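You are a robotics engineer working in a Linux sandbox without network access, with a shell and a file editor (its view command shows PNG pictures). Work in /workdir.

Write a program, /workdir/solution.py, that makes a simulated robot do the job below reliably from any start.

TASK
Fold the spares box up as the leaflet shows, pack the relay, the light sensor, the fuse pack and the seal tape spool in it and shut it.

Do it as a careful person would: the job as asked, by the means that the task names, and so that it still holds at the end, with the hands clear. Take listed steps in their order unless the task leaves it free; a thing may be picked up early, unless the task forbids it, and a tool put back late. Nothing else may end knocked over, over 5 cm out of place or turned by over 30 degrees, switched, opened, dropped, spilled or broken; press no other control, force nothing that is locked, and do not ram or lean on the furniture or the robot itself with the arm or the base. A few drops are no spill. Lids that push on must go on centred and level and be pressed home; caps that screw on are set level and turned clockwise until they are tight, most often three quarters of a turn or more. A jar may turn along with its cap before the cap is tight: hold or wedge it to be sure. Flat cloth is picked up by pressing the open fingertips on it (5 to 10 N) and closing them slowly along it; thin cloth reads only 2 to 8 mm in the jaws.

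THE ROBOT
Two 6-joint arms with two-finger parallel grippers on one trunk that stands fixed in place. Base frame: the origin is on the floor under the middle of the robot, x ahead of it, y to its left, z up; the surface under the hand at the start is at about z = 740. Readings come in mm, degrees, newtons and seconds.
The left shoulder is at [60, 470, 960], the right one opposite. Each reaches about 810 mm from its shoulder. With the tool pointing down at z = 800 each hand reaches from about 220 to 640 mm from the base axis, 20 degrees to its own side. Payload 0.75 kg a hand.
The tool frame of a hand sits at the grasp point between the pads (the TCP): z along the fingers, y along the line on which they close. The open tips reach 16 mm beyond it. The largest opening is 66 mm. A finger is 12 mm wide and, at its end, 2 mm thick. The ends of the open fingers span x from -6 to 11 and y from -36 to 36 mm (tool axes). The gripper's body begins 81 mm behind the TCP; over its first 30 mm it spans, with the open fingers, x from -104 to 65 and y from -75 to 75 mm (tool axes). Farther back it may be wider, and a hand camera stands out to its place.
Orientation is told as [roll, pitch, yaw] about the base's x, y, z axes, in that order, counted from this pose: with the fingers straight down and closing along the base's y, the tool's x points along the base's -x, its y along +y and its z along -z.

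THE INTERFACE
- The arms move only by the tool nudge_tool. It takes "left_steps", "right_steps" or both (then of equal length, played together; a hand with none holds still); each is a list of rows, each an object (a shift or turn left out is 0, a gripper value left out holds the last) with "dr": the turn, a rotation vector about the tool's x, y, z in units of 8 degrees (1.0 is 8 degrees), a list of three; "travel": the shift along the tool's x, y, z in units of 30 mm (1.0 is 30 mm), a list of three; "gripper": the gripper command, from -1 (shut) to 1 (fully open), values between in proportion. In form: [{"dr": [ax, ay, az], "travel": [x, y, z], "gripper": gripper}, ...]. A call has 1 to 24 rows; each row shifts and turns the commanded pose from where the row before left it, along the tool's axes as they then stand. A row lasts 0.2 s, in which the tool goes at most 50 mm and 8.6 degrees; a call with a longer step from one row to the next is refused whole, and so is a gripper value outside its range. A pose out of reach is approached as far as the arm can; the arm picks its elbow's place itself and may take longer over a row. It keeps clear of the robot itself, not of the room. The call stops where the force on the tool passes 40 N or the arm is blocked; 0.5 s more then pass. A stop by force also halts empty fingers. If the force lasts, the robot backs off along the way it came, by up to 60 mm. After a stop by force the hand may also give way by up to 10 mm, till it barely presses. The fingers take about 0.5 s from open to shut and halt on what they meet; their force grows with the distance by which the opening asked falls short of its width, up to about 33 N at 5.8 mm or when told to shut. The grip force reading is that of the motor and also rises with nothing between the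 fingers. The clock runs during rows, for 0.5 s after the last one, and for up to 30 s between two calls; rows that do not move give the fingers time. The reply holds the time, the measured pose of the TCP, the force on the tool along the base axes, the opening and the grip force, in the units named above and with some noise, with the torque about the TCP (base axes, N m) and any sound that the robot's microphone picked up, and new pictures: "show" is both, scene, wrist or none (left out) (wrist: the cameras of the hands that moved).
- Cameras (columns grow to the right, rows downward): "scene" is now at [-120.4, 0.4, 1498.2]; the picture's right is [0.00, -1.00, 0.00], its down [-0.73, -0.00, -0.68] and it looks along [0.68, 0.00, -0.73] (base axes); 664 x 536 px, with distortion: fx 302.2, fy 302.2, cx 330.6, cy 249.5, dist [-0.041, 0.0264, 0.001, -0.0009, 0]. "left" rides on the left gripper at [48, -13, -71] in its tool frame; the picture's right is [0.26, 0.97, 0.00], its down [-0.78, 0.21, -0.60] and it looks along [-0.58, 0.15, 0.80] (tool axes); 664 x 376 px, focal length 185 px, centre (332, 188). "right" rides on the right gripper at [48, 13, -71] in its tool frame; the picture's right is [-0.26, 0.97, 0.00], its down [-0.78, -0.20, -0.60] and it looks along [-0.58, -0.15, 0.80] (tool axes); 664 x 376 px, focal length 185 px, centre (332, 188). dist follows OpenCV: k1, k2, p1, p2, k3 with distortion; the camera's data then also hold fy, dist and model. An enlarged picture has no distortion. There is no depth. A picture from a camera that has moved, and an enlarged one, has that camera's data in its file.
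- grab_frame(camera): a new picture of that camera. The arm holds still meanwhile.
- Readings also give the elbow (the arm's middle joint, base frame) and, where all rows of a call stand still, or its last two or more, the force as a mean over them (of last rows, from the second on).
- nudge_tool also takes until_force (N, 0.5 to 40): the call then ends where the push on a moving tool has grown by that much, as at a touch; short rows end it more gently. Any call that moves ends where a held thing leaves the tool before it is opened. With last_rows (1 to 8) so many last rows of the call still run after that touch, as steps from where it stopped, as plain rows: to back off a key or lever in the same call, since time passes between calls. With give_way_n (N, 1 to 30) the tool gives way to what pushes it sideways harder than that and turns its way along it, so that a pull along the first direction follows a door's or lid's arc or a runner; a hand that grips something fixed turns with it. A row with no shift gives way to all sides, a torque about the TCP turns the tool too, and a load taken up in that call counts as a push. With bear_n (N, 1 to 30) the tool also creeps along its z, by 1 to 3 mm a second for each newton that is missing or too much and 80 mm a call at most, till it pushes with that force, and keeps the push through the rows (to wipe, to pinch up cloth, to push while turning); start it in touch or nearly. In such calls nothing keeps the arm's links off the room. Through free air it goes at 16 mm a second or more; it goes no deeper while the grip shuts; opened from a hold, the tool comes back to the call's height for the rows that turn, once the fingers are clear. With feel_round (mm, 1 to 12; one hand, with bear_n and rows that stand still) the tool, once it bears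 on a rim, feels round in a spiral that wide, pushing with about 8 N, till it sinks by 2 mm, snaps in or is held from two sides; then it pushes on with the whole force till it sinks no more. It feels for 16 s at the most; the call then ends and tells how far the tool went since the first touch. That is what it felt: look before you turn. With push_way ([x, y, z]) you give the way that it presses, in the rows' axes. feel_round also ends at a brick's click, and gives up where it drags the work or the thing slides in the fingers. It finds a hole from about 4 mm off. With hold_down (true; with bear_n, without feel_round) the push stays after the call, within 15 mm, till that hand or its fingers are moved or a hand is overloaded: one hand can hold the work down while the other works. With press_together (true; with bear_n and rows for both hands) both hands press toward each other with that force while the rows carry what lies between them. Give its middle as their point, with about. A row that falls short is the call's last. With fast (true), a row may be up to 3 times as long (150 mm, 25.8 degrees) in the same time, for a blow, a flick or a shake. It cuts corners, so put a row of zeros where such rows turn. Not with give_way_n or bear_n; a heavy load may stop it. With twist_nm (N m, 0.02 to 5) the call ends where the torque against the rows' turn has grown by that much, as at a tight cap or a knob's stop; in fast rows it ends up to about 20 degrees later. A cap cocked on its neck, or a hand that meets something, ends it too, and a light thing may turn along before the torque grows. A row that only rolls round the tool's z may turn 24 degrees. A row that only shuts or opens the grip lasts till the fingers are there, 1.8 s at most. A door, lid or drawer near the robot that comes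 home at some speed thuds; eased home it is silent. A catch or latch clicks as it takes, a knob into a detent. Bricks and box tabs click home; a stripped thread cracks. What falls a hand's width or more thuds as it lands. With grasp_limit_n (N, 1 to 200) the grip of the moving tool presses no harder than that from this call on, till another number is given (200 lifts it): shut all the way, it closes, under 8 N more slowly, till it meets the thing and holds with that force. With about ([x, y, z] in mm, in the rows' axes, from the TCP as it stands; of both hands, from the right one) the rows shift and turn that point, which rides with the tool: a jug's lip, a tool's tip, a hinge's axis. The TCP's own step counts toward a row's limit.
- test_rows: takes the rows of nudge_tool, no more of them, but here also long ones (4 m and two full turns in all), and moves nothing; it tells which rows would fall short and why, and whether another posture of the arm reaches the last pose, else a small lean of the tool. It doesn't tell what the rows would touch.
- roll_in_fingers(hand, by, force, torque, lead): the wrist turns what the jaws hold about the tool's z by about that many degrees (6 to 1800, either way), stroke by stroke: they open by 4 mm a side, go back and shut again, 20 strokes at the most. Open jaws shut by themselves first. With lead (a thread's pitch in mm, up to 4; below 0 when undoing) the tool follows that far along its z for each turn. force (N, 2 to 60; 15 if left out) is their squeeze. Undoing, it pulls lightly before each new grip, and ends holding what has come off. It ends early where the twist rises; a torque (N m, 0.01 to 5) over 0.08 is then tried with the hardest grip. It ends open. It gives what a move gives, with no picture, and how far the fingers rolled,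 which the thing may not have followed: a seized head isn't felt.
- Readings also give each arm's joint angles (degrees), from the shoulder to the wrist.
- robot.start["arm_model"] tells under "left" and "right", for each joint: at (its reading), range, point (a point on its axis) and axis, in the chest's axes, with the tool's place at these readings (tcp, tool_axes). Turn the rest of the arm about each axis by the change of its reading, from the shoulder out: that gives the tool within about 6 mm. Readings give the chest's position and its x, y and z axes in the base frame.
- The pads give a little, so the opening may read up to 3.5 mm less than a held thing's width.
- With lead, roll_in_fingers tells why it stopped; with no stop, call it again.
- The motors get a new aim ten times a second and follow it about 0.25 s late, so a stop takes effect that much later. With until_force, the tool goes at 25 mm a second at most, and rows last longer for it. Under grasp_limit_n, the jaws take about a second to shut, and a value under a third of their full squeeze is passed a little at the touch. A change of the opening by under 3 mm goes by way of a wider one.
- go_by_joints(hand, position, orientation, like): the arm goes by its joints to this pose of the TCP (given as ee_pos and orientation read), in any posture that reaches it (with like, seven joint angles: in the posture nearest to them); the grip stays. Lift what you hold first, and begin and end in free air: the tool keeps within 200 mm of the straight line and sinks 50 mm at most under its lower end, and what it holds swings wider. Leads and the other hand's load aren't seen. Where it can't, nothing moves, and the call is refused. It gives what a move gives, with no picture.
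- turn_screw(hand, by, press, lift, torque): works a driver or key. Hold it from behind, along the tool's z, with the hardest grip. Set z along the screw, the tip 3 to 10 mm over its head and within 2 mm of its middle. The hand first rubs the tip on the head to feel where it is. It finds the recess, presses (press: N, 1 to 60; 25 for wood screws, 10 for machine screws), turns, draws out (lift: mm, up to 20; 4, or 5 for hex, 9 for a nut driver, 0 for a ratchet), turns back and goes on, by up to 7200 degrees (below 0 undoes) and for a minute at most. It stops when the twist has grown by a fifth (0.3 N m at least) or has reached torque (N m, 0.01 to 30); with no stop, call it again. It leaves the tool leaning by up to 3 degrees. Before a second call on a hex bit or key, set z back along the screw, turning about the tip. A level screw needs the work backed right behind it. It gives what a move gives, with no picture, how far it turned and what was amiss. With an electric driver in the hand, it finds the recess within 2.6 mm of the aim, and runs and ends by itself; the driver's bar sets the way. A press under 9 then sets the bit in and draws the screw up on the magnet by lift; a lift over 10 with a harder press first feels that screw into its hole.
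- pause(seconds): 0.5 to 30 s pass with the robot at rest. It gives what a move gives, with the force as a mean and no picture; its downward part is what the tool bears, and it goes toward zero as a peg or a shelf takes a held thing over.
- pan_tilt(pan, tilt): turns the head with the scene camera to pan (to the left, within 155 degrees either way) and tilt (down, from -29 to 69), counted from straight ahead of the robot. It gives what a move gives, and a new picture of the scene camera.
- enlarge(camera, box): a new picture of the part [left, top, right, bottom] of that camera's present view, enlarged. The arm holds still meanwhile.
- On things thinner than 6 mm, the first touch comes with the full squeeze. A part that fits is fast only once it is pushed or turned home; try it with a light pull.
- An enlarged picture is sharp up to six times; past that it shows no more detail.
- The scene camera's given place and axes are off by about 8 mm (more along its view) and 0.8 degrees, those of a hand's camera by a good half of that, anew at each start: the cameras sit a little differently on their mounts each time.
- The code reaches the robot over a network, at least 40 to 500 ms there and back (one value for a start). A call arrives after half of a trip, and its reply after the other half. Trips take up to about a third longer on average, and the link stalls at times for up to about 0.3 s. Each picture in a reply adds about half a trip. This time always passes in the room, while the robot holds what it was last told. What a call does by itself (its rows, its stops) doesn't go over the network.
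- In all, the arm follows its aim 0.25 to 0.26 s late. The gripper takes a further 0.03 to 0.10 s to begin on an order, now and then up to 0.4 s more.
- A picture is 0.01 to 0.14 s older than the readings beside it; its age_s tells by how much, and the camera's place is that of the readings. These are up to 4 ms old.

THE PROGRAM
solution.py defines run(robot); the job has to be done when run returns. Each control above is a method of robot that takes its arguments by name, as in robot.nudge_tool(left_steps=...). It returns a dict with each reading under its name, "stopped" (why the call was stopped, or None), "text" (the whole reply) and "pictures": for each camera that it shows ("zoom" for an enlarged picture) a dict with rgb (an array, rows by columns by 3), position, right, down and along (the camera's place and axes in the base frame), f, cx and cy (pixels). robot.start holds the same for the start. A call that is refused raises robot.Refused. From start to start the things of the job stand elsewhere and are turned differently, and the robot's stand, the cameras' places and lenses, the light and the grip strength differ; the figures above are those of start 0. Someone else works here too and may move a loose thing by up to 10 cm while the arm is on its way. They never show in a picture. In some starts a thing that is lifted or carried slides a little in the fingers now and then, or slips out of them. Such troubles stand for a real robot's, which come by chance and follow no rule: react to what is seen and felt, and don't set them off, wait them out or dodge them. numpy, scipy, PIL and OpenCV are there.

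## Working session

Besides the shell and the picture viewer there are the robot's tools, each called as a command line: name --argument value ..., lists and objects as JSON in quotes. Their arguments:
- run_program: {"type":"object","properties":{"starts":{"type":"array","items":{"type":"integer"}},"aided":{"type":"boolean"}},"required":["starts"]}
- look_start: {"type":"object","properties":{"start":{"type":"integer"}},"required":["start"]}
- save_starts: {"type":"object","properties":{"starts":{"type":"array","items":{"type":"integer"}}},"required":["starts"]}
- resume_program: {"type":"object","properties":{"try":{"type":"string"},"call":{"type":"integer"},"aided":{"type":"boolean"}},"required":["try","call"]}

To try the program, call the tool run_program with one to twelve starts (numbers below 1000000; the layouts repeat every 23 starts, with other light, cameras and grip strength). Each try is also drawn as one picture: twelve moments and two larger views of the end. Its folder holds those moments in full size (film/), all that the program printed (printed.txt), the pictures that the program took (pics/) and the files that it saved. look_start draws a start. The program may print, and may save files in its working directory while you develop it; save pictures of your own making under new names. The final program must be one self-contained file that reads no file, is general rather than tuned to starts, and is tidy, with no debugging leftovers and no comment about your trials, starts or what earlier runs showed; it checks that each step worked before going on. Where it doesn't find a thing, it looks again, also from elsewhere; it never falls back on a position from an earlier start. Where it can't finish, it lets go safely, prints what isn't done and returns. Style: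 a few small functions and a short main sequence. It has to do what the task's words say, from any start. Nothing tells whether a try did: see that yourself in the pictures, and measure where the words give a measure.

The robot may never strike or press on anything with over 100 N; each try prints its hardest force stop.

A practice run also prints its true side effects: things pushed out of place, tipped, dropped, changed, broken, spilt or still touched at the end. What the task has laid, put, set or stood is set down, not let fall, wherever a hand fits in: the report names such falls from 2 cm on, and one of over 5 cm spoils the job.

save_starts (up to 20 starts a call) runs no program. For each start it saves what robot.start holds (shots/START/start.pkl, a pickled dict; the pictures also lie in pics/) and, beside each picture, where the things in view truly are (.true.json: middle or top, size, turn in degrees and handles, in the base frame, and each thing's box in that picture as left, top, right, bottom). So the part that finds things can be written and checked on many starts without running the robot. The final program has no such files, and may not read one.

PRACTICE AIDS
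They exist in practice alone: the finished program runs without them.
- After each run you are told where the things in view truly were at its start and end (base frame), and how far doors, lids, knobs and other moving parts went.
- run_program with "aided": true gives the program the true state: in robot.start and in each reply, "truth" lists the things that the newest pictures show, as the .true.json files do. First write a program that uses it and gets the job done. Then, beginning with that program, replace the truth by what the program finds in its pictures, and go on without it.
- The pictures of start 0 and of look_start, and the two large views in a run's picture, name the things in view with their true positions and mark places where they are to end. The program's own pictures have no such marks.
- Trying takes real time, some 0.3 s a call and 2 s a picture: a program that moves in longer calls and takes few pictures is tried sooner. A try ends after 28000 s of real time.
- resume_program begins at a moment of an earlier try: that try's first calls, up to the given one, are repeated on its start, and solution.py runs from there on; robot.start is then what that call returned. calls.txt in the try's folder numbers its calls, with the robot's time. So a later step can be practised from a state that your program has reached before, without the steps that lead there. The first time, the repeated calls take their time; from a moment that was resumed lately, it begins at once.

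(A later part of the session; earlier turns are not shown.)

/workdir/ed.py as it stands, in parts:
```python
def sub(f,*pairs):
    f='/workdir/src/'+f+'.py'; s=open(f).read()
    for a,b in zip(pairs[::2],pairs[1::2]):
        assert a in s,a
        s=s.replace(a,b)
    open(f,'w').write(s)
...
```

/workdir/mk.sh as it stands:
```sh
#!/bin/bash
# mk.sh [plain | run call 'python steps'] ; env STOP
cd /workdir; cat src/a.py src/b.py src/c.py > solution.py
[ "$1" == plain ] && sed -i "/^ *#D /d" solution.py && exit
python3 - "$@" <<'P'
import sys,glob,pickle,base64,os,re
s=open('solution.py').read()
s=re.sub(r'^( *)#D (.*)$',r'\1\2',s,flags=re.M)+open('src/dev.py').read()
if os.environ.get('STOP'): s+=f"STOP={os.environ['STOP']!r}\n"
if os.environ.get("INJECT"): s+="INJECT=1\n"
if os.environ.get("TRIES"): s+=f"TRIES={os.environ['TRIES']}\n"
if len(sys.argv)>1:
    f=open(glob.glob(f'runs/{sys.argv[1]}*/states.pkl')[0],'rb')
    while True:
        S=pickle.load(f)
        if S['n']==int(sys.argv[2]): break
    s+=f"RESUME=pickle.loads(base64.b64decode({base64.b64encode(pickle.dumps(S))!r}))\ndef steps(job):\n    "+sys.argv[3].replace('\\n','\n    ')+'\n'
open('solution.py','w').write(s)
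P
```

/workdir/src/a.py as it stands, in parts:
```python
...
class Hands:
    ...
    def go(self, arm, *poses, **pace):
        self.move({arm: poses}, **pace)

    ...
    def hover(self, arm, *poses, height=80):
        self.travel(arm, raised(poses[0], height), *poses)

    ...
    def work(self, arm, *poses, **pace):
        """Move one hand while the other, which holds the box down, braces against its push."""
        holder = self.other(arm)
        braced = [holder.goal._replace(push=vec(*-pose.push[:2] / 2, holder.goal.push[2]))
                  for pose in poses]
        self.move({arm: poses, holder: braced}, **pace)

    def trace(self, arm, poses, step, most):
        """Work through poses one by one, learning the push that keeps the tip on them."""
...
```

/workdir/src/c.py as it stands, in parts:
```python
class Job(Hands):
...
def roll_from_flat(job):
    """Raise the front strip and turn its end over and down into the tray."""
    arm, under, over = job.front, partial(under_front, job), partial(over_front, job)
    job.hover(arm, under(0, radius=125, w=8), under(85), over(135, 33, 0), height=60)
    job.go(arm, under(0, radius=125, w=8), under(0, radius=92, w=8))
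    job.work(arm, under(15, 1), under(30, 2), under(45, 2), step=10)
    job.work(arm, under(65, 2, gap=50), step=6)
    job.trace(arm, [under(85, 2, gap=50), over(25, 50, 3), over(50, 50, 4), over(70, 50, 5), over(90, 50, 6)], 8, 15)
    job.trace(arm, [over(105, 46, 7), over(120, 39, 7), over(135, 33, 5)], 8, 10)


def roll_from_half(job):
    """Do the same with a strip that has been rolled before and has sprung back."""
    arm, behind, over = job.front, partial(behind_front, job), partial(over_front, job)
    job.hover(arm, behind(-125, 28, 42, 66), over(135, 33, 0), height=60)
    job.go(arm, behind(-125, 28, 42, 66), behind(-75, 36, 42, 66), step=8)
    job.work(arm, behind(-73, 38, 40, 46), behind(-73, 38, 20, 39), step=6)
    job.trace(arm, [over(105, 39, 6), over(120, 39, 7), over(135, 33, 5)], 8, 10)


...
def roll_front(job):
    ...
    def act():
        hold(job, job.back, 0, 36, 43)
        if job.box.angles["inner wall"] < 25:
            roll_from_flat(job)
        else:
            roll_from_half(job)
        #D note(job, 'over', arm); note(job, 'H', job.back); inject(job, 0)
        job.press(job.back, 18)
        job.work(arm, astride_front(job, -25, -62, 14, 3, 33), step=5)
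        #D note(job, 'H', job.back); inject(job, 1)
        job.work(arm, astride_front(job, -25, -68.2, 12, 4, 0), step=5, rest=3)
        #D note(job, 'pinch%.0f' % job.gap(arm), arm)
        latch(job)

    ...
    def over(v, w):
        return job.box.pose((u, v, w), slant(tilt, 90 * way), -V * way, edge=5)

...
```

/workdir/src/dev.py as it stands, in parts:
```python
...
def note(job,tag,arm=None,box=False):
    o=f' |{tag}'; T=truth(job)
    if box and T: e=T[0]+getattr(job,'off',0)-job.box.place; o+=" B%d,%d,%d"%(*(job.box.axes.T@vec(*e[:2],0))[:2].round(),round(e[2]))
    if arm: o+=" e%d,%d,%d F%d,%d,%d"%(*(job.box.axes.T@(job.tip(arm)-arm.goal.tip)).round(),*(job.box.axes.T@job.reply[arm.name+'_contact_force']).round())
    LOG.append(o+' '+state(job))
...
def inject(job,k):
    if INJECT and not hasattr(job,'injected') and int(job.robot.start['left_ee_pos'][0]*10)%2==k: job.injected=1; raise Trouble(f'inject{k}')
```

```bash
cd /workdir && for s in 52 56 53 49; do echo "== $s"; awk '/locking/{f=1} f' runs/088_start$s/log.txt | sed 's/ERR\[[^]]*\]//g; s/\[locking the front wall: /[/g; s/; the commanded pose is now the measured one//g' | cut -c1-1500; done; echo; for s in 46 47 48 50 51 78 81 83; do grep -o "|over[^|]*|H[^|[]*\(|H[^|[]*\)\?" runs/088_start$s/log.txt | sed 's/ERR\[[^]]*\]//g; s/ [fn][a-z]e:[0-9]*//g; s/ [fn]s:[0-9]*//g' | tr '\n' ' ' ; echo; done
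```

```text
== 52
267 locking front wall: |over e-3,-1,2 F0,1,4 fbe:95 ffe:89 fw:87 iw:47 nfe:90 ns:91 wt:88 |H e0,-1,-1 F2,4,29 [inject0] wt?52/46 iw?52/23 moved10 fw:50 iw:23 wt:46 [not yet] |over e-6,-5,5 F0,-2,14 ffe:98 fs:92 fw:73 iw:107 wt:15 |H e-2,1,-1 F2,2,23 |H e-5,2,-1 F1,5,17 fw:84 iw:122 wt:1 |pinch38 e14,14,11 F5,2,10 |loose39.4/6 e1,5,10 F0,1,3 ffe:94 fw:81 iw:107 wt:22 |top e2,-1,-2 F1,3,32 |open e2,-1,-1 F1,4,33 fw:68 iw:90 wt:31 wt?49/28 iw?49/73 moved22 fw:51 iw:73 wt:28 [not yet]
317 sliding box: |over e-2,-2,-1 F-2,3,2 fw:87 iw:104 wt:39 |H e-1,0,-1 F3,2,24 |H e-2,0,-1 F1,2,16 ffe:90 fw:86 iw:102 wt:42 |pinch20 e8,5,-8 F-4,8,1 fw:91 iw:134 wt:28 |loose19.8/8 e1,-4,-7 F-2,3,-1 |top e3,2,-7 F1,3,32 tilt1 |open e2,2,-7 F0,1,31 fw:87 iw:114 wt:34 wt?50/28 iw?50/80 moved13 fw:52 iw:80 wt:28 [not yet] |over e-2,-3,-2 F-1,2,2 fw:86 iw:109 wt:34 |H e-1,0,-1 F1,2,22 |H e-1,-1,-1 F2,3,18 iw:105 wt:36 |pinch30 e9,8,-7 F-5,9,0 iw:127 wt:11 |loose30.3/8 e2,-4,-7 F-2,3,-1 iw:123 wt:18 tilt2 |top e3,4,-8 F1,4,32 iw:114 wt:25 |open e3,4,-8 F1,4,32 fw:82 iw:104 wt:28 wt?51/28 iw?51/80 moved16 fw:52 iw:80 [not yet]
376 sliding box:  |over e-1,-3,-2 F-2,3,2 fw:86 iw:108 wt:38 |H e-1,0,-1 F3,4,28 |H e-1,-1,-1 F2,4,18 iw:105 |pinch19 e8,5,-8 F-3,8,-5 fw:91 iw:134 wt:27 |loose19.7/7 e1,-5,-7 F-2,3,-1 |top e3,2,-6 F0,4,31 tilt1 |open e3,2,-6 F0,2,30 fw:86 iw:110 wt:34 wt?50/28 iw?50/80 moved13 fw:52 iw:80 wt:28 [not yet] [Not done: locking the front wall, and the steps after it.]
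== 56
258 locking front wall:   |over e-2,-2,1 F0,0,6 ffe:90 fw:88 iw:44 nfe:91 ns:91 wt:92 |H e0,-1,0 F1,0,26 [inject0]  iw?52/19 moved14 iw:19 wt:50 [not yet]
284 sliding box:  moved5   |over e-5,-3,5 F-1,0,14 bw:0 fw:78 iw:109 wt:17 |H e-1,0,0 F3,3,26 [stopped in row 6 (left hand): the held thing left the tool]  wt?51/44 iw?51/62 moved4 fw:51 iw:62 li:0 wt:44 [not yet]   |over e-2,-3,-1 F1,1,1 fw:85 iw:90 wt:53 |H e-3,-1,0 F0,-2,26 |H e-3,-1,0 F-1,-1,17 wt:58 |pinch22 e9,5,-8 F-2,7,-6 fw:89 iw:120 wt:39 |loose22.0/8 e4,-2,-7 F-3,4,0 |top e2,5,-10 F1,2,32 |open e2,5,-10 F0,2,32 fw:87 iw:103 wt:47  wt?52/44 iw?52/72 moved17 fw:51 iw:72 wt:44 [not yet]
342 sliding box:     |over e-1,-2,-3 F-1,2,2 fw:86 iw:95 wt:50 |H e-2,1,0 F4,4,24 |H e-2,0,0 F2,3,18 iw:92 wt:53 |pinch22 e10,5,-8 F-3,7,0 fw:89 iw:123 wt:36 |loose21.5/7 e4,-2,-7 F-2,4,0 |top e3,4,-8 F1,1,31 |open e3,4,-8 F0,2,31 fw:87 iw:107 wt:44  wt?52/44 iw?52/74 moved18 fw:51 iw:74 nfe:89 [not yet]
380 sliding box:    |over e-1,-3,-3 F-1,2,1 fw:86 iw:98 wt:47 |H e-1,1,-1 F3,3,28 |H e-2,0,0 F1,0,17 iw:93 wt:52 |pinch22 e8,4,-8 F-4,7,-3 fw:89 iw:122 wt:36 |loose21.7/7 e4,-2,-7 F-1,2,-1 |top e3,4,-9 F0,1,31 tilt1 |open e3,4,-9 F0,2,31 fw:87 iw:105 wt:46  wt?52/44 iw?52/74 moved16 fw:51 iw:74 wt:44 [not yet] [Not done: locking the front wall, and the steps after it.]
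== 53
253 locking front wall: |over e-3,-1,1 F0,1,3 fbe:97 ffe:89 fs:90 fw:87 iw:46 wt:90 |H e-2,-1,0 F1,-1,21 [inject0]  wt?52/47 iw?52/22 moved8 fw:50 iw:22 wt:47 [not yet]  |over e-6,-3,7 F1,-2,13 ffe:91 fw:78 iw:116 wt:9 |H e-2,0,0 F4,3,26 [stopped in row 6 (left hand): the held thing left the tool] wt?50/35 iw?50/67 ffe:89 fw:51 iw:67 wt:35 [not yet] |over e-1,-4,-1 F0,1,2 fw:85 iw:97 wt:45 |H e-1,-1,0 F3,1,24 |H e-1,-1,0 F3,2,19 wt:50 |pinch8 e4,-1,-5 F-3,4,0 fw:90 iw:120 wt:59 |loose8.8/8 e2,-3,-5 F-2,0,0 heard: click, click |top e0,-2,2 F2,4,36 iw:90 wt:91 tilt2 |open e0,-2,1 F1,2,35 iw:87 wt:93 tilt1 moved7 [Not done: dev stop, and the steps after it.]
== 49
248 locking front wall:  |over e-2,-1,0 F1,1,5 fbe:97 ffe:90 fs:90 fw:88 iw:34 nfe:90 wt:98 |H e1,-1,-2 F3,2,25 |H e0,-1,-1 F1,1,16 iw:52 [inject1] iw?52/28 moved14 fw:50 iw:28 wt:56 [not yet]
278 sliding box: |over e-2,-2,-1 F-2,2,3 fw:87 iw:52 wt:85 |H e0,0,-1 F2,3,26 |H e0,-1,-1 F3,4,19 fw:88 wt:96 |pinch18 e6,3,-4 F1,2,-2 iw:88 wt:80 |loose9.0/8 e3,-2,-3 F0,0,-1 iw:109 wt:71 heard: click, click |top e1,-1,1 F0,1,33 fw:90 iw:90 wt:90 |open e1,-1,1 F0,2,34 iw:87 wt:92  moved5 [Not done: dev stop, and the steps after it.]

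|over e-3,-1,-1 F-1,3,3 fw:87 iw:52 wt:86 |H e-3,0,0 F1,2,28 |H e-3,0,0 F2,4,16 wt:97  |over e-2,-3,0 F0,0,2 fw:88 iw:49 wt:90 |H e-2,0,0 F2,2,28 |H e-3,-1,0 F1,3,14 fw:90 iw:52 wt:97  
|over e-2,-2,1 F0,1,6 fw:88 iw:35 wt:98 |H e0,-1,0 F5,5,27  |over e-1,-1,-1 F-2,3,5 fw:88 iw:40 wt:98 |H e-2,-1,0 F2,1,26 |H e-2,-1,1 F2,2,16 iw:58  
|over e-3,-2,1 F0,2,4 fw:88 iw:46 wt:90 |H e-1,-1,0 F3,3,30 |H e-2,-2,-1 F1,1,17 iw:54 wt:97  |over e-2,-2,-1 F0,2,3 fw:88 iw:45 wt:94 |H e-1,0,-1 F4,5,26 |H e-1,-1,-1 F3,5,17 iw:55 wt:97  
|over e-3,-2,1 F-1,1,4 fw:87 iw:55 wt:82 |H e0,0,-2 F4,3,28  |over e-1,-1,-4 F-1,3,2 fw:88 iw:51 wt:90 |H e-2,1,-2 F1,0,24 |H e-2,0,-2 F3,3,18 iw:52 wt:97  
|over e-2,-2,1 F0,1,4 fw:88 iw:43 wt:94 |H e-2,0,-1 F3,5,27 |H e-2,0,0 F1,2,16 iw:52 wt:97  |over e-1,-2,-3 F-2,3,2 fw:88 iw:44 wt:97 |H e0,0,0 F2,1,28 |H e0,-1,-1 F4,5,20 iw:52  
|over e-2,-1,0 F0,3,3 fw:88 iw:48 wt:90 |H e-1,0,-1 F3,4,26 |H e-2,-1,-1 F3,3,18 iw:56  |over e-2,-2,0 F1,0,4 fw:89 iw:47 wt:94 |H e-1,0,-1 F3,3,26 |H e-2,-1,-1 F2,4,18 iw:52 wt:97  
|over e-2,-1,1 F0,2,4 fw:87 iw:52 wt:83 |H e-1,-1,-1 F2,3,25 |H e-1,-1,-1 F3,4,18 wt:96  |over e-1,-2,-2 F-1,2,3 fw:87 iw:52 wt:87 |H e-1,-1,-1 F0,-1,25 |H e-1,-2,-1 F1,2,17 wt:97  
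|over e-3,-1,-1 F0,3,3 fw:87 iw:53 wt:87 |H e-2,0,-1 F3,2,30  |over e-2,-1,0 F-1,2,3 fw:88 iw:47 wt:91 |H e-1,1,-1 F4,3,25 |H e-2,0,-1 F3,4,18 iw:52 wt:96  
```

```bash
cd /workdir && python3 - <<'E'
from ed import *
sub('c','''    job.go(arm, behind(-125, 28, 42, 66), behind(-75, 36, 42, 66), step=8)
    job.work(arm, behind(-73, 38, 40, 46), behind(-73, 38, 20, 39), step=6)
''','''    job.go(arm, behind(-165, 28, 42, 66))
    job.work(arm, behind(-100, 32, 42, 66), behind(-74, 38, 38, 47), behind(-73, 38, 20, 39), step=7)
''')
sub('c','job.hover(arm, behind(-125, 28, 42, 66), over','job.hover(arm, behind(-165, 28, 42, 66), over')
sub('c','''        #D note(job, 'H', job.back); inject(job, 1)
''','''        #D note(job, 'H', job.back)
''')
sub('c','''    job.trace(arm, [over(105, 46, 7), over(120, 39, 7), over(135, 33, 5)], 8, 10)
''','''    #D inject(job, 1)
    job.trace(arm, [over(105, 46, 7), over(120, 39, 7), over(135, 33, 5)], 8, 10)
''')
E
sed -e 's/if job.box.angles\["inner wall"\] < 25:/if 0:/' src/c.py > /tmp/c_half.py; cp src/c.py /tmp/c_ok.py; cp /tmp/c_half.py src/c.py; echo; ./mk2.sh | grep -o "\[[^]]*locking[^]]*\]"; cp /tmp/c_ok.py src/c.py; INJECT=1 STOP='locking' ./mk.sh && python3 -c "import solution"
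```

```text
(no output)
```

run_program --starts '[46,48,49,51,52,53,56,50]' --aided true

```text
start 46: the program ran to its end; ended at 540 s after 301 calls; force stops 0; side effects: none; picture: runs/089_start46/film.png
truly, at the start (base frame, mm): spares box middle [466.0, -14.0, 741.0], turned 164.0 degrees; relay middle [506.0, 218.0, 750.0], turned 64.0 degrees; spares box inside top [465.0, -15.0, 743.0], turned 164.0 degrees; light sensor middle [516.0, 350.0, 749.0], turned -75.0 degrees; fuse pack middle [489.0, -383.0, 749.0], turned 138.0 degrees; seal tape spool middle [345.0, -340.0, 748.0], turned 47.0 degrees; spares box right lid wing middle [318.0, -169.0, 741.0], turned to 0.0 degrees (shut 90.0, open 0.0); spares box right back ear middle [333.0, -75.0, 741.0], turned to 0.0 degrees (shut 90.0, open 0.0); spares box right front ear middle [386.0, 110.0, 741.0], turned to -0.0 degrees (shut 90.0, open 0.0); spares box lid middle [415.0, -193.0, 741.0], turned to -0.0 degrees (shut 90.0, open 0.0); spares box right side middle [359.0, 16.0, 741.0], turned to 0.0 degrees (shut 90.0, open 0.0); spares box back wall middle [440.0, -106.0, 741.0], turned to -0.0 degrees (shut 90.0, open 0.0); spares box lid flap middle [392.0, -276.0, 741.0], turned to 0.0 degrees (shut 90.0, open 0.0); spares box front wall middle [492.0, 79.0, 741.0], turned to -0.0 degrees (shut 90.0, open 0.0); spares box wall top middle [499.0, 105.0, 741.0], turned to -0.0 degrees (shut 90.0, open 0.0); spares box inner wall middle [506.0, 131.0, 741.0], turned to 0.0 degrees (shut 90.0, open 0.0)
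truly, at the end (base frame, mm): spares box middle [417.0, -25.0, 742.0], turned 179.0 degrees; relay middle [506.0, 218.0, 750.0], turned 64.0 degrees; spares box inside top [417.0, -27.0, 743.0], turned 179.0 degrees; light sensor middle [516.0, 350.0, 749.0], turned -75.0 degrees; fuse pack middle [489.0, -383.0, 749.0], turned 138.0 degrees; seal tape spool middle [343.0, -345.0, 748.0], turned 48.0 degrees; spares box right lid wing middle [314.0, -213.0, 742.0], turned to 0.1 degrees (shut 90.0, open 0.0); spares box lid flap middle [413.0, -297.0, 742.0], turned to 0.0 degrees (shut 90.0, open 0.0); spares box lid middle [414.0, -211.0, 741.0], turned to 0.1 degrees (shut 90.0, open 0.0); spares box right back ear middle [356.0, -89.0, 765.0], turned to 97.0 degrees (shut 90.0, open 0.0); spares box wall top middle [418.0, 44.0, 789.0], turned to 92.7 degrees (shut 90.0, open 0.0); spares box back wall middle [415.0, -121.0, 742.0], turned to -0.1 degrees (shut 90.0, open 0.0); spares box right front ear middle [361.0, 44.0, 765.0], turned to 89.6 degrees (shut 90.0, open 0.0); spares box front wall middle [418.0, 47.0, 766.0], turned to 89.4 degrees (shut 90.0, open 0.0); spares box left back ear middle [475.0, -92.0, 765.0], turned to 94.9 degrees (shut 90.0, open 0.0); spares box inner wall middle [418.0, 40.0, 766.0], turned to 86.5 degrees (shut 90.0, open 0.0)
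truly, parts that move: spares box right lid wing turns from 90 (shut) to 0 (open) degrees: 0 at the start, 0 to 0.1 on the way, 0.1 at the end; spares box right back ear turns from 90 (shut) to 0 (open) degrees: 0 at the start, -75.9 to 166.2 on the way, 97 at the end; spares box right front ear turns from 90 (shut) to 0 (open) degrees: -0 at the start, -70.7 to 166.8 on the way, 89.6 at the end; spares box lid turns from 90 (shut) to 0 (open) degrees: -0 at the start, -0.1 to 0.1 on the way, 0.1 at the end; spares box right side turns from 90 (shut) to 0 (open) degrees: 0 at the start, 0 to 160 on the way, 90.7 at the end; spares box back wall turns from 90 (shut) to 0 (open) degrees: -0 at the start, -1 to 0.4 on the way, -0.1 at the end; spares box lid flap turns from 90 (shut) to 0 (open) degrees: 0 at the start, 0 to 0 on the way, 0 at the end; spares box front wall turns from 90 (shut) to 0 (open) degrees: -0 at the start, -0.4 to 91.3 on the way, 89.4 at the end
266 locking the front wall: inject1
273 locking the front wall: not yet
301 Not done: dev stop, and the steps after it.
301 calls 539 s

start 48: the program ran to its end; ended at 575 s after 296 calls; force stops 0; side effects: none; picture: runs/089_start48/film.png
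truly, at the start (base frame, mm): spares box middle [457.0, 67.0, 741.0], turned 166.0 degrees; relay middle [401.0, 311.0, 750.0], turned -75.0 degrees; spares box inside top [457.0, 66.0, 743.0], turned 166.0 degrees; light sensor middle [487.0, 387.0, 749.0], turned 1.0 degrees; fuse pack middle [388.0, -372.0, 749.0], turned -128.0 degrees; seal tape spool middle [557.0, -294.0, 748.0], turned -43.0 degrees; spares box right front ear middle [374.0, 189.0, 741.0], turned to -0.0 degrees (shut 90.0, open 0.0); spares box right lid wing middle [314.0, -92.0, 741.0], turned to 0.0 degrees (shut 90.0, open 0.0); spares box right side middle [350.0, 94.0, 741.0], turned to 0.0 degrees (shut 90.0, open 0.0); spares box front wall middle [480.0, 160.0, 741.0], turned to -0.0 degrees (shut 90.0, open 0.0); spares box lid middle [412.0, -113.0, 741.0], turned to -0.0 degrees (shut 90.0, open 0.0); spares box wall top middle [487.0, 187.0, 741.0], turned to -0.0 degrees (shut 90.0, open 0.0); spares box lid flap middle [391.0, -197.0, 741.0], turned to 0.0 degrees (shut 90.0, open 0.0); spares box right back ear middle [327.0, 2.0, 741.0], turned to 0.0 degrees (shut 90.0, open 0.0); spares box inner wall middle [494.0, 213.0, 741.0], turned to 0.0 degrees (shut 90.0, open 0.0); spares box back wall middle [434.0, -26.0, 741.0], turned to -0.0 degrees (shut 90.0, open 0.0)
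truly, at the end (base frame, mm): spares box middle [401.0, 11.0, 742.0], turned 178.0 degrees; relay middle [401.0, 311.0, 750.0], turned -75.0 degrees; spares box inside top [401.0, 9.0, 743.0], turned 178.0 degrees; light sensor middle [487.0, 387.0, 749.0], turned 1.0 degrees; fuse pack middle [388.0, -372.0, 749.0], turned -128.0 degrees; seal tape spool middle [557.0, -294.0, 748.0], turned -43.0 degrees; spares box wall top middle [403.0, 80.0, 789.0], turned to 94.0 degrees (shut 90.0, open 0.0); spares box lid flap middle [392.0, -261.0, 742.0], turned to -0.0 degrees (shut 90.0, open 0.0); spares box right lid wing middle [294.0, -175.0, 742.0], turned to 0.0 degrees (shut 90.0, open 0.0); spares box lid middle [394.0, -175.0, 742.0], turned to 0.1 degrees (shut 90.0, open 0.0); spares box right front ear middle [346.0, 81.0, 765.0], turned to 89.6 degrees (shut 90.0, open 0.0); spares box front wall middle [403.0, 83.0, 766.0], turned to 89.4 degrees (shut 90.0, open 0.0); spares box inner wall middle [403.0, 76.0, 765.0], turned to 85.1 degrees (shut 90.0, open 0.0); spares box right back ear middle [339.0, -52.0, 765.0], turned to 97.3 degrees (shut 90.0, open 0.0); spares box left front ear middle [460.0, 78.0, 765.0], turned to 89.6 degrees (shut 90.0, open 0.0); spares box left lid wing middle [494.0, -181.0, 742.0], turned to 0.1 degrees (shut 90.0, open 0.0)
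truly, parts that move: spares box right front ear turns from 90 (shut) to 0 (open) degrees: -0 at the start, -72.1 to 164.2 on the way, 89.6 at the end; spares box right lid wing turns from 90 (shut) to 0 (open) degrees: 0 at the start, 0 to 0 on the way, 0 at the end; spares box right side turns from 90 (shut) to 0 (open) degrees: 0 at the start, 0 to 160.3 on the way, 90.9 at the end; spares box front wall turns from 90 (shut) to 0 (open) degrees: -0 at the start, -0 to 91.3 on the way, 89.4 at the end; spares box lid turns from 90 (shut) to 0 (open) degrees: -0 at the start, -0.1 to 0.1 on the way, 0.1 at the end; spares box wall top turns from 90 (shut) to 0 (open) degrees: -0 at the start, -0 to 97.5 on the way, 94 at the end; spares box lid flap turns from 90 (shut) to 0 (open) degrees: 0 at the start, 0 to 0 on the way, -0 at the end; spares box right back ear turns from 90 (shut) to 0 (open) degrees: 0 at the start, -76.9 to 166 on the way, 97.3 at the end
261 locking the front wall: inject1
268 locking the front wall: not yet
296 Not done: dev stop, and the steps after it.
296 calls 575 s

start 49: the program ran to its end; ended at 595 s after 305 calls; force stops 0; side effects: none; picture: runs/089_start49/film.png
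truly, at the start (base frame, mm): spares box middle [408.0, -30.0, 741.0], turned 7.0 degrees; relay middle [418.0, 323.0, 750.0], turned -177.0 degrees; spares box inside top [408.0, -28.0, 743.0], turned 7.0 degrees; light sensor middle [662.0, 258.0, 749.0], turned 22.0 degrees; fuse pack middle [433.0, -308.0, 749.0], turned 10.0 degrees; seal tape spool middle [562.0, -346.0, 748.0], turned 73.0 degrees; spares box left lid wing middle [284.0, 145.0, 741.0], turned to 0.0 degrees (shut 90.0, open 0.0); spares box lid middle [384.0, 155.0, 741.0], turned to 0.0 degrees (shut 90.0, open 0.0); spares box back wall middle [396.0, 65.0, 741.0], turned to -0.0 degrees (shut 90.0, open 0.0); spares box left back ear middle [286.0, 50.0, 741.0], turned to 0.0 degrees (shut 90.0, open 0.0); spares box lid flap middle [373.0, 240.0, 741.0], turned to 0.0 degrees (shut 90.0, open 0.0); spares box right lid wing middle [483.0, 171.0, 741.0], turned to 0.0 degrees (shut 90.0, open 0.0); spares box left front ear middle [311.0, -141.0, 741.0], turned to -0.0 degrees (shut 90.0, open 0.0); spares box left side middle [298.0, -44.0, 741.0], turned to 0.0 degrees (shut 90.0, open 0.0); spares box right back ear middle [505.0, 79.0, 741.0], turned to 0.0 degrees (shut 90.0, open 0.0); spares box wall top middle [424.0, -152.0, 741.0], turned to -0.0 degrees (shut 90.0, open 0.0)
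truly, at the end (base frame, mm): spares box middle [411.0, -13.0, 742.0], turned 1.0 degrees; relay middle [419.0, 341.0, 750.0], turned -178.0 degrees; spares box inside top [411.0, -11.0, 743.0], turned 1.0 degrees; light sensor middle [662.0, 258.0, 749.0], turned 22.0 degrees; fuse pack middle [433.0, -308.0, 749.0], turned 10.0 degrees; seal tape spool middle [562.0, -346.0, 748.0], turned 73.0 degrees; spares box wall top middle [412.0, -81.0, 789.0], turned to 92.6 degrees (shut 90.0, open 0.0); spares box lid flap middle [407.0, 260.0, 742.0], turned to -0.0 degrees (shut 90.0, open 0.0); spares box left lid wing middle [308.0, 175.0, 742.0], turned to 0.0 degrees (shut 90.0, open 0.0); spares box lid middle [408.0, 174.0, 742.0], turned to 0.1 degrees (shut 90.0, open 0.0); spares box front wall middle [412.0, -84.0, 766.0], turned to 89.4 degrees (shut 90.0, open 0.0); spares box inner wall middle [412.0, -77.0, 766.0], turned to 86.5 degrees (shut 90.0, open 0.0); spares box left back ear middle [350.0, 52.0, 765.0], turned to 95.5 degrees (shut 90.0, open 0.0); spares box back wall middle [409.0, 83.0, 742.0], turned to -0.1 degrees (shut 90.0, open 0.0); spares box right lid wing middle [508.0, 178.0, 742.0], turned to 0.5 degrees (shut 90.0, open 0.0); spares box left side middle [325.0, -14.0, 766.0], turned to 90.4 degrees (shut 90.0, open 0.0)
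truly, parts that move: spares box left lid wing turns from 90 (shut) to 0 (open) degrees: 0 at the start, 0 to 0 on the way, 0 at the end; spares box lid turns from 90 (shut) to 0 (open) degrees: 0 at the start, 0 to 0.1 on the way, 0.1 at the end; spares box back wall turns from 90 (shut) to 0 (open) degrees: -0 at the start, -0.8 to 0.4 on the way, -0.1 at the end; spares box left back ear turns from 90 (shut) to 0 (open) degrees: 0 at the start, -65.8 to 163.7 on the way, 95.5 at the end; spares box lid flap turns from 90 (shut) to 0 (open) degrees: 0 at the start, 0 to 0 on the way, -0 at the end; spares box right lid wing turns from 90 (shut) to 0 (open) degrees: 0 at the start, 0 to 0.5 on the way, 0.5 at the end; spares box left front ear turns from 90 (shut) to 0 (open) degrees: -0 at the start, -63.4 to 163.7 on the way, 89.6 at the end; spares box left side turns from 90 (shut) to 0 (open) degrees: 0 at the start, 0 to 156.9 on the way, 90.4 at the end
262 locking the front wall: inject1
270 moved 40
270 locking the front wall: not yet
305 Not done: dev stop, and the steps after it.
305 calls 594 s

start 51: the program ran to its end; ended at 579 s after 300 calls; force stops 0; side effects: none; picture: runs/089_start51/film.png
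truly, at the start (base frame, mm): spares box middle [423.0, 49.0, 741.0], turned 173.0 degrees; relay middle [259.0, 255.0, 750.0], turned 104.0 degrees; spares box inside top [423.0, 47.0, 743.0], turned 173.0 degrees; light sensor middle [550.0, 319.0, 749.0], turned -127.0 degrees; fuse pack middle [306.0, -318.0, 749.0], turned 38.0 degrees; seal tape spool middle [436.0, -391.0, 748.0], turned -22.0 degrees; spares box front wall middle [435.0, 144.0, 741.0], turned to -0.0 degrees (shut 90.0, open 0.0); spares box wall top middle [438.0, 171.0, 741.0], turned to -0.0 degrees (shut 90.0, open 0.0); spares box right front ear middle [325.0, 159.0, 741.0], turned to -0.0 degrees (shut 90.0, open 0.0); spares box inner wall middle [442.0, 198.0, 741.0], turned to 0.0 degrees (shut 90.0, open 0.0); spares box right side middle [313.0, 62.0, 741.0], turned to 0.0 degrees (shut 90.0, open 0.0); spares box lid flap middle [390.0, -221.0, 741.0], turned to 0.0 degrees (shut 90.0, open 0.0); spares box lid middle [401.0, -136.0, 741.0], turned to -0.0 degrees (shut 90.0, open 0.0); spares box left front ear middle [545.0, 132.0, 741.0], turned to -0.0 degrees (shut 90.0, open 0.0); spares box right lid wing middle [301.0, -127.0, 741.0], turned to 0.0 degrees (shut 90.0, open 0.0); spares box left side middle [533.0, 35.0, 741.0], turned to 0.0 degrees (shut 90.0, open 0.0)
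truly, at the end (base frame, mm): spares box middle [404.0, 8.0, 742.0], turned 179.0 degrees; relay middle [259.0, 255.0, 750.0], turned 104.0 degrees; spares box inside top [404.0, 7.0, 743.0], turned 179.0 degrees; light sensor middle [550.0, 319.0, 749.0], turned -127.0 degrees; fuse pack middle [306.0, -318.0, 749.0], turned 38.0 degrees; seal tape spool middle [436.0, -391.0, 748.0], turned -22.0 degrees; spares box wall top middle [405.0, 77.0, 789.0], turned to 94.0 degrees (shut 90.0, open 0.0); spares box lid flap middle [399.0, -264.0, 742.0], turned to 0.0 degrees (shut 90.0, open 0.0); spares box right lid wing middle [301.0, -179.0, 742.0], turned to 0.0 degrees (shut 90.0, open 0.0); spares box lid middle [401.0, -178.0, 742.0], turned to 0.1 degrees (shut 90.0, open 0.0); spares box front wall middle [405.0, 80.0, 766.0], turned to 89.4 degrees (shut 90.0, open 0.0); spares box inner wall middle [405.0, 73.0, 765.0], turned to 85.1 degrees (shut 90.0, open 0.0); spares box right back ear middle [343.0, -56.0, 765.0], turned to 96.7 degrees (shut 90.0, open 0.0); spares box left front ear middle [462.0, 76.0, 765.0], turned to 89.6 degrees (shut 90.0, open 0.0); spares box back wall middle [402.0, -87.0, 742.0], turned to -0.0 degrees (shut 90.0, open 0.0); spares box left lid wing middle [501.0, -182.0, 742.0], turned to 0.1 degrees (shut 90.0, open 0.0)
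truly, parts that move: spares box front wall turns from 90 (shut) to 0 (open) degrees: -0 at the start, -0.2 to 91.3 on the way, 89.4 at the end; spares box wall top turns from 90 (shut) to 0 (open) degrees: -0 at the start, -0 to 97.7 on the way, 94 at the end; spares box right front ear turns from 90 (shut) to 0 (open) degrees: -0 at the start, -73 to 164.9 on the way, 89.6 at the end; spares box inner wall turns from 90 (shut) to 0 (open) degrees: 0 at the start, 0 to 109.7 on the way, 85.1 at the end; spares box right side turns from 90 (shut) to 0 (open) degrees: 0 at the start, 0 to 159.7 on the way, 90.3 at the end; spares box lid flap turns from 90 (shut) to 0 (open) degrees: 0 at the start, 0 to 0 on the way, 0 at the end; spares box lid turns from 90 (shut) to 0 (open) degrees: -0 at the start, -0.1 to 0.1 on the way, 0.1 at the end; spares box left front ear turns from 90 (shut) to 0 (open) degrees: -0 at the start, -55.1 to 166.9 on the way, 89.6 at the end
264 locking the front wall: inject1
271 locking the front wall: not yet
300 Not done: dev stop, and the steps after it.
300 calls 578 s

start 52: the program ran to its end; ended at 662 s after 320 calls; force stops 0; side effects: none; picture: runs/089_start52/film.png
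truly, at the start (base frame, mm): spares box middle [439.0, -125.0, 741.0], turned 156.0 degrees; relay middle [328.0, 253.0, 750.0], turned 129.0 degrees; spares box inside top [439.0, -127.0, 743.0], turned 156.0 degrees; light sensor middle [509.0, 300.0, 749.0], turned 53.0 degrees; fuse pack middle [642.0, -409.0, 749.0], turned -171.0 degrees; seal tape spool middle [527.0, -374.0, 748.0], turned -13.0 degrees; spares box lid middle [363.0, -295.0, 741.0], turned to -0.0 degrees (shut 90.0, open 0.0); spares box left lid wing middle [453.0, -339.0, 741.0], turned to 0.0 degrees (shut 90.0, open 0.0); spares box back wall middle [400.0, -213.0, 741.0], turned to -0.0 degrees (shut 90.0, open 0.0); spares box lid flap middle [327.0, -374.0, 741.0], turned to 0.0 degrees (shut 90.0, open 0.0); spares box left back ear middle [501.0, -258.0, 741.0], turned to 0.0 degrees (shut 90.0, open 0.0); spares box right lid wing middle [270.0, -257.0, 741.0], turned to 0.0 degrees (shut 90.0, open 0.0); spares box right back ear middle [300.0, -167.0, 741.0], turned to 0.0 degrees (shut 90.0, open 0.0); spares box right front ear middle [379.0, 9.0, 741.0], turned to -0.0 degrees (shut 90.0, open 0.0); spares box left side middle [540.0, -171.0, 741.0], turned to 0.0 degrees (shut 90.0, open 0.0); spares box right side middle [339.0, -80.0, 741.0], turned to 0.0 degrees (shut 90.0, open 0.0)
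truly, at the end (base frame, mm): spares box middle [411.0, 11.0, 742.0], turned 180.0 degrees; relay middle [327.0, 258.0, 750.0], turned 130.0 degrees; spares box inside top [411.0, 10.0, 743.0], turned 180.0 degrees; light sensor middle [509.0, 300.0, 749.0], turned 53.0 degrees; fuse pack middle [642.0, -409.0, 749.0], turned -171.0 degrees; seal tape spool middle [527.0, -374.0, 748.0], turned -13.0 degrees; spares box lid flap middle [410.0, -261.0, 741.0], turned to -0.0 degrees (shut 90.0, open 0.0); spares box right lid wing middle [310.0, -178.0, 742.0], turned to 0.1 degrees (shut 90.0, open 0.0); spares box wall top middle [411.0, 80.0, 789.0], turned to 93.9 degrees (shut 90.0, open 0.0); spares box lid middle [410.0, -175.0, 741.0], turned to 0.1 degrees (shut 90.0, open 0.0); spares box right front ear middle [354.0, 80.0, 765.0], turned to 89.6 degrees (shut 90.0, open 0.0); spares box front wall middle [411.0, 83.0, 766.0], turned to 89.4 degrees (shut 90.0, open 0.0); spares box inner wall middle [411.0, 76.0, 765.0], turned to 85.2 degrees (shut 90.0, open 0.0); spares box right back ear middle [351.0, -53.0, 765.0], turned to 98.8 degrees (shut 90.0, open 0.0); spares box left front ear middle [468.0, 80.0, 766.0], turned to 89.6 degrees (shut 90.0, open 0.0); spares box back wall middle [410.0, -85.0, 742.0], turned to -0.1 degrees (shut 90.0, open 0.0)
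truly, parts that move: spares box lid turns from 90 (shut) to 0 (open) degrees: -0 at the start, -0.1 to 0.1 on the way, 0.1 at the end; spares box left lid wing turns from 90 (shut) to 0 (open) degrees: 0 at the start, 0 to 0.1 on the way, 0.1 at the end; spares box back wall turns from 90 (shut) to 0 (open) degrees: -0 at the start, -0.7 to 0.4 on the way, -0.1 at the end; spares box lid flap turns from 90 (shut) to 0 (open) degrees: 0 at the start, 0 to 0 on the way, -0 at the end; spares box left back ear turns from 90 (shut) to 0 (open) degrees: 0 at the start, -55.4 to 162.5 on the way, 95.3 at the end; spares box right lid wing turns from 90 (shut) to 0 (open) degrees: 0 at the start, 0 to 0.1 on the way, 0.1 at the end; spares box right back ear turns from 90 (shut) to 0 (open) degrees: 0 at the start, -75.5 to 168 on the way, 98.8 at the end; spares box right front ear turns from 90 (shut) to 0 (open) degrees: -0 at the start, -71.5 to 168.7 on the way, 89.6 at the end
287 locking the front wall: inject0
294 locking the front wall: not yet
320 Not done: dev stop, and the steps after it.
320 calls 661 s

start 53: the program ran to its end; ended at 756 s after 363 calls; force stops 0; side effects: none; picture: runs/089_start53/film.png
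truly, at the start (base frame, mm): spares box middle [415.0, -57.0, 741.0], turned -163.0 degrees; relay middle [479.0, 344.0, 750.0], turned -91.0 degrees; spares box inside top [415.0, -59.0, 743.0], turned -163.0 degrees; light sensor middle [326.0, 323.0, 749.0], turned -82.0 degrees; fuse pack middle [364.0, -365.0, 749.0], turned 154.0 degrees; seal tape spool middle [501.0, -415.0, 748.0], turned -161.0 degrees; spares box right back ear middle [337.0, -181.0, 741.0], turned to 0.0 degrees (shut 90.0, open 0.0); spares box right side middle [309.0, -90.0, 741.0], turned to 0.0 degrees (shut 90.0, open 0.0); spares box right front ear middle [281.0, 4.0, 741.0], turned to -0.0 degrees (shut 90.0, open 0.0); spares box inner wall middle [371.0, 86.0, 741.0], turned to 0.0 degrees (shut 90.0, open 0.0); spares box wall top middle [379.0, 61.0, 741.0], turned to -0.0 degrees (shut 90.0, open 0.0); spares box back wall middle [443.0, -149.0, 741.0], turned to -0.0 degrees (shut 90.0, open 0.0); spares box front wall middle [387.0, 34.0, 741.0], turned to -0.0 degrees (shut 90.0, open 0.0); spares box right lid wing middle [375.0, -267.0, 741.0], turned to 0.0 degrees (shut 90.0, open 0.0); spares box lid middle [470.0, -235.0, 741.0], turned to -0.0 degrees (shut 90.0, open 0.0); spares box left front ear middle [492.0, 68.0, 741.0], turned to -0.0 degrees (shut 90.0, open 0.0)
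truly, at the end (base frame, mm): spares box middle [407.0, 20.0, 742.0], turned -180.0 degrees; relay middle [479.0, 344.0, 750.0], turned -91.0 degrees; spares box inside top [407.0, 18.0, 743.0], turned -180.0 degrees; light sensor middle [326.0, 323.0, 749.0], turned -82.0 degrees; fuse pack middle [364.0, -365.0, 749.0], turned 154.0 degrees; seal tape spool middle [501.0, -415.0, 748.0], turned -161.0 degrees; spares box wall top middle [406.0, 88.0, 789.0], turned to 93.4 degrees (shut 90.0, open 0.0); spares box lid flap middle [409.0, -252.0, 741.0], turned to -0.0 degrees (shut 90.0, open 0.0); spares box right lid wing middle [308.0, -170.0, 742.0], turned to 0.2 degrees (shut 90.0, open 0.0); spares box right front ear middle [349.0, 88.0, 765.0], turned to 89.6 degrees (shut 90.0, open 0.0); spares box lid middle [408.0, -166.0, 741.0], turned to 0.1 degrees (shut 90.0, open 0.0); spares box front wall middle [406.0, 92.0, 766.0], turned to 89.4 degrees (shut 90.0, open 0.0); spares box inner wall middle [406.0, 84.0, 765.0], turned to 85.7 degrees (shut 90.0, open 0.0); spares box right back ear middle [348.0, -46.0, 765.0], turned to 95.2 degrees (shut 90.0, open 0.0); spares box left front ear middle [463.0, 89.0, 765.0], turned to 89.6 degrees (shut 90.0, open 0.0); spares box right side middle [320.0, 19.0, 766.0], turned to 90.7 degrees (shut 90.0, open 0.0)
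truly, parts that move: spares box right back ear turns from 90 (shut) to 0 (open) degrees: 0 at the start, -62.4 to 162.4 on the way, 95.2 at the end; spares box right side turns from 90 (shut) to 0 (open) degrees: 0 at the start, 0 to 155.9 on the way, 90.7 at the end; spares box right front ear turns from 90 (shut) to 0 (open) degrees: -0 at the start, -62.5 to 166 on the way, 89.6 at the end; spares box inner wall turns from 90 (shut) to 0 (open) degrees: 0 at the start, -0.3 to 125.4 on the way, 85.7 at the end; spares box wall top turns from 90 (shut) to 0 (open) degrees: -0 at the start, -0.5 to 97.3 on the way, 93.4 at the end; spares box back wall turns from 90 (shut) to 0 (open) degrees: -0 at the start, -0.8 to 0.4 on the way, -0.1 at the end; spares box front wall turns from 90 (shut) to 0 (open) degrees: -0 at the start, -0 to 91.4 on the way, 89.4 at the end; spares box right lid wing turns from 90 (shut) to 0 (open) degrees: 0 at the start, 0 to 0.2 on the way, 0.2 at the end
269 locking the front wall: inject0
276 locking the front wall: not yet
301 locking the front wall: not yet
325 locking the front wall: not yet
363 Not done: dev stop, and the steps after it.
363 calls 755 s

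start 56: the program ran to its end; ended at 640 s after 311 calls; force stops 0; side effects: none; picture: runs/089_start56/film.png
truly, at the start (base frame, mm): spares box middle [433.0, -15.0, 741.0], turned -148.0 degrees; relay middle [362.0, 213.0, 750.0], turned -139.0 degrees; spares box inside top [434.0, -16.0, 743.0], turned -148.0 degrees; light sensor middle [464.0, 378.0, 749.0], turned -33.0 degrees; fuse pack middle [479.0, -332.0, 749.0], turned 163.0 degrees; seal tape spool middle [385.0, -316.0, 748.0], turned 149.0 degrees; spares box left front ear middle [476.0, 126.0, 741.0], turned to -0.0 degrees (shut 90.0, open 0.0); spares box inner wall middle [354.0, 113.0, 741.0], turned to 0.0 degrees (shut 90.0, open 0.0); spares box wall top middle [368.0, 90.0, 741.0], turned to -0.0 degrees (shut 90.0, open 0.0); spares box right back ear middle [388.0, -154.0, 741.0], turned to 0.0 degrees (shut 90.0, open 0.0); spares box front wall middle [383.0, 67.0, 741.0], turned to -0.0 degrees (shut 90.0, open 0.0); spares box right lid wing middle [446.0, -228.0, 741.0], turned to 0.0 degrees (shut 90.0, open 0.0); spares box right side middle [338.0, -73.0, 741.0], turned to 0.0 degrees (shut 90.0, open 0.0); spares box back wall middle [483.0, -96.0, 741.0], turned to -0.0 degrees (shut 90.0, open 0.0); spares box lid middle [530.0, -173.0, 741.0], turned to -0.0 degrees (shut 90.0, open 0.0); spares box left side middle [527.0, 43.0, 741.0], turned to 0.0 degrees (shut 90.0, open 0.0)
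truly, at the end (base frame, mm): spares box middle [414.0, -23.0, 742.0], turned -180.0 degrees; relay middle [372.0, 223.0, 750.0], turned -142.0 degrees; spares box inside top [414.0, -25.0, 744.0], turned -180.0 degrees; light sensor middle [464.0, 378.0, 749.0], turned -33.0 degrees; fuse pack middle [476.0, -338.0, 749.0], turned 177.0 degrees; seal tape spool middle [344.0, -336.0, 748.0], turned 178.0 degrees; spares box right lid wing middle [314.0, -213.0, 751.0], turned to 0.0 degrees (shut 90.0, open 0.0); spares box lid flap middle [414.0, -295.0, 757.0], turned to 0.1 degrees (shut 90.0, open 0.0); spares box lid middle [414.0, -209.0, 751.0], turned to 1.7 degrees (shut 90.0, open 0.0); spares box right back ear middle [354.0, -89.0, 767.0], turned to 95.5 degrees (shut 90.0, open 0.0); spares box wall top middle [414.0, 46.0, 789.0], turned to 93.5 degrees (shut 90.0, open 0.0); spares box back wall middle [414.0, -119.0, 745.0], turned to 1.8 degrees (shut 90.0, open 0.0); spares box right front ear middle [357.0, 45.0, 765.0], turned to 89.6 degrees (shut 90.0, open 0.0); spares box left lid wing middle [514.0, -212.0, 751.0], turned to 0.1 degrees (shut 90.0, open 0.0); spares box left back ear middle [474.0, -88.0, 767.0], turned to 97.2 degrees (shut 90.0, open 0.0); spares box front wall middle [414.0, 49.0, 766.0], turned to 89.4 degrees (shut 90.0, open 0.0)
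truly, parts that move: spares box left front ear turns from 90 (shut) to 0 (open) degrees: -0 at the start, -46.1 to 163.6 on the way, 89.6 at the end; spares box inner wall turns from 90 (shut) to 0 (open) degrees: 0 at the start, 0 to 109 on the way, 85.6 at the end; spares box wall top turns from 90 (shut) to 0 (open) degrees: -0 at the start, -0 to 97.1 on the way, 93.5 at the end; spares box right back ear turns from 90 (shut) to 0 (open) degrees: 0 at the start, -76.7 to 162.6 on the way, 95.5 at the end; spares box front wall turns from 90 (shut) to 0 (open) degrees: -0 at the start, -0.2 to 91.3 on the way, 89.4 at the end; spares box right lid wing turns from 90 (shut) to 0 (open) degrees: 0 at the start, 0 to 0 on the way, 0 at the end; spares box right side turns from 90 (shut) to 0 (open) degrees: 0 at the start, 0 to 160.3 on the way, 90.2 at the end; spares box back wall turns from 90 (shut) to 0 (open) degrees: -0 at the start, -0.5 to 2.8 on the way, 1.8 at the end
278 locking the front wall: inject0
285 locking the front wall: not yet
311 Not done: dev stop, and the steps after it.
311 calls 639 s

start 50: the program ran to its end; ended at 608 s after 304 calls; force stops 0; side effects: none; picture: runs/089_start50/film.png
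truly, at the start (base frame, mm): spares box middle [431.0, -57.0, 741.0], turned 143.0 degrees; relay middle [568.0, 263.0, 750.0], turned 136.0 degrees; spares box inside top [430.0, -58.0, 743.0], turned 143.0 degrees; light sensor middle [529.0, 327.0, 749.0], turned -22.0 degrees; fuse pack middle [594.0, -271.0, 749.0], turned 169.0 degrees; seal tape spool middle [383.0, -414.0, 748.0], turned -24.0 degrees; spares box lid middle [319.0, -205.0, 741.0], turned to -0.0 degrees (shut 90.0, open 0.0); spares box left lid wing middle [397.0, -268.0, 741.0], turned to 0.0 degrees (shut 90.0, open 0.0); spares box back wall middle [374.0, -133.0, 741.0], turned to -0.0 degrees (shut 90.0, open 0.0); spares box lid flap middle [267.0, -274.0, 741.0], turned to 0.0 degrees (shut 90.0, open 0.0); spares box left back ear middle [462.0, -199.0, 741.0], turned to 0.0 degrees (shut 90.0, open 0.0); spares box right lid wing middle [237.0, -147.0, 741.0], turned to 0.0 degrees (shut 90.0, open 0.0); spares box right front ear middle [402.0, 88.0, 741.0], turned to -0.0 degrees (shut 90.0, open 0.0); spares box right back ear middle [286.0, -66.0, 741.0], turned to 0.0 degrees (shut 90.0, open 0.0); spares box right side middle [343.0, 10.0, 741.0], turned to 0.0 degrees (shut 90.0, open 0.0); spares box left side middle [520.0, -124.0, 741.0], turned to 0.0 degrees (shut 90.0, open 0.0)
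truly, at the end (base frame, mm): spares box middle [408.0, -1.0, 742.0], turned 179.0 degrees; relay middle [568.0, 263.0, 750.0], turned 136.0 degrees; spares box inside top [408.0, -3.0, 743.0], turned 179.0 degrees; light sensor middle [529.0, 327.0, 749.0], turned -22.0 degrees; fuse pack middle [594.0, -271.0, 749.0], turned 169.0 degrees; seal tape spool middle [383.0, -414.0, 748.0], turned -24.0 degrees; spares box lid flap middle [402.0, -273.0, 742.0], turned to -0.0 degrees (shut 90.0, open 0.0); spares box right lid wing middle [304.0, -188.0, 742.0], turned to 0.0 degrees (shut 90.0, open 0.0); spares box wall top middle [410.0, 67.0, 789.0], turned to 92.3 degrees (shut 90.0, open 0.0); spares box lid middle [404.0, -187.0, 742.0], turned to 0.0 degrees (shut 90.0, open 0.0); spares box right front ear middle [353.0, 69.0, 765.0], turned to 89.6 degrees (shut 90.0, open 0.0); spares box front wall middle [410.0, 71.0, 766.0], turned to 89.4 degrees (shut 90.0, open 0.0); spares box right back ear middle [348.0, -65.0, 765.0], turned to 96.1 degrees (shut 90.0, open 0.0); spares box inner wall middle [410.0, 64.0, 766.0], turned to 86.8 degrees (shut 90.0, open 0.0); spares box back wall middle [406.0, -97.0, 741.0], turned to -0.0 degrees (shut 90.0, open 0.0); spares box left lid wing middle [504.0, -193.0, 742.0], turned to 0.1 degrees (shut 90.0, open 0.0)
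truly, parts that move: spares box lid turns from 90 (shut) to 0 (open) degrees: -0 at the start, -0 to -0 on the way, 0 at the end; spares box left lid wing turns from 90 (shut) to 0 (open) degrees: 0 at the start, 0 to 0.2 on the way, 0.1 at the end; spares box back wall turns from 90 (shut) to 0 (open) degrees: -0 at the start, -0.8 to 0.4 on the way, -0 at the end; spares box lid flap turns from 90 (shut) to 0 (open) degrees: 0 at the start, 0 to 0 on the way, -0 at the end; spares box left back ear turns from 90 (shut) to 0 (open) degrees: 0 at the start, -64.6 to 166.2 on the way, 96.9 at the end; spares box right lid wing turns from 90 (shut) to 0 (open) degrees: 0 at the start, 0 to 0 on the way, 0 at the end; spares box right front ear turns from 90 (shut) to 0 (open) degrees: -0 at the start, -74.1 to 165.3 on the way, 89.6 at the end; spares box right back ear turns from 90 (shut) to 0 (open) degrees: 0 at the start, -76.9 to 163.8 on the way, 96.1 at the end
268 locking the front wall: inject0
275 locking the front wall: not yet
304 Not done: dev stop, and the steps after it.
304 calls 607 s
```

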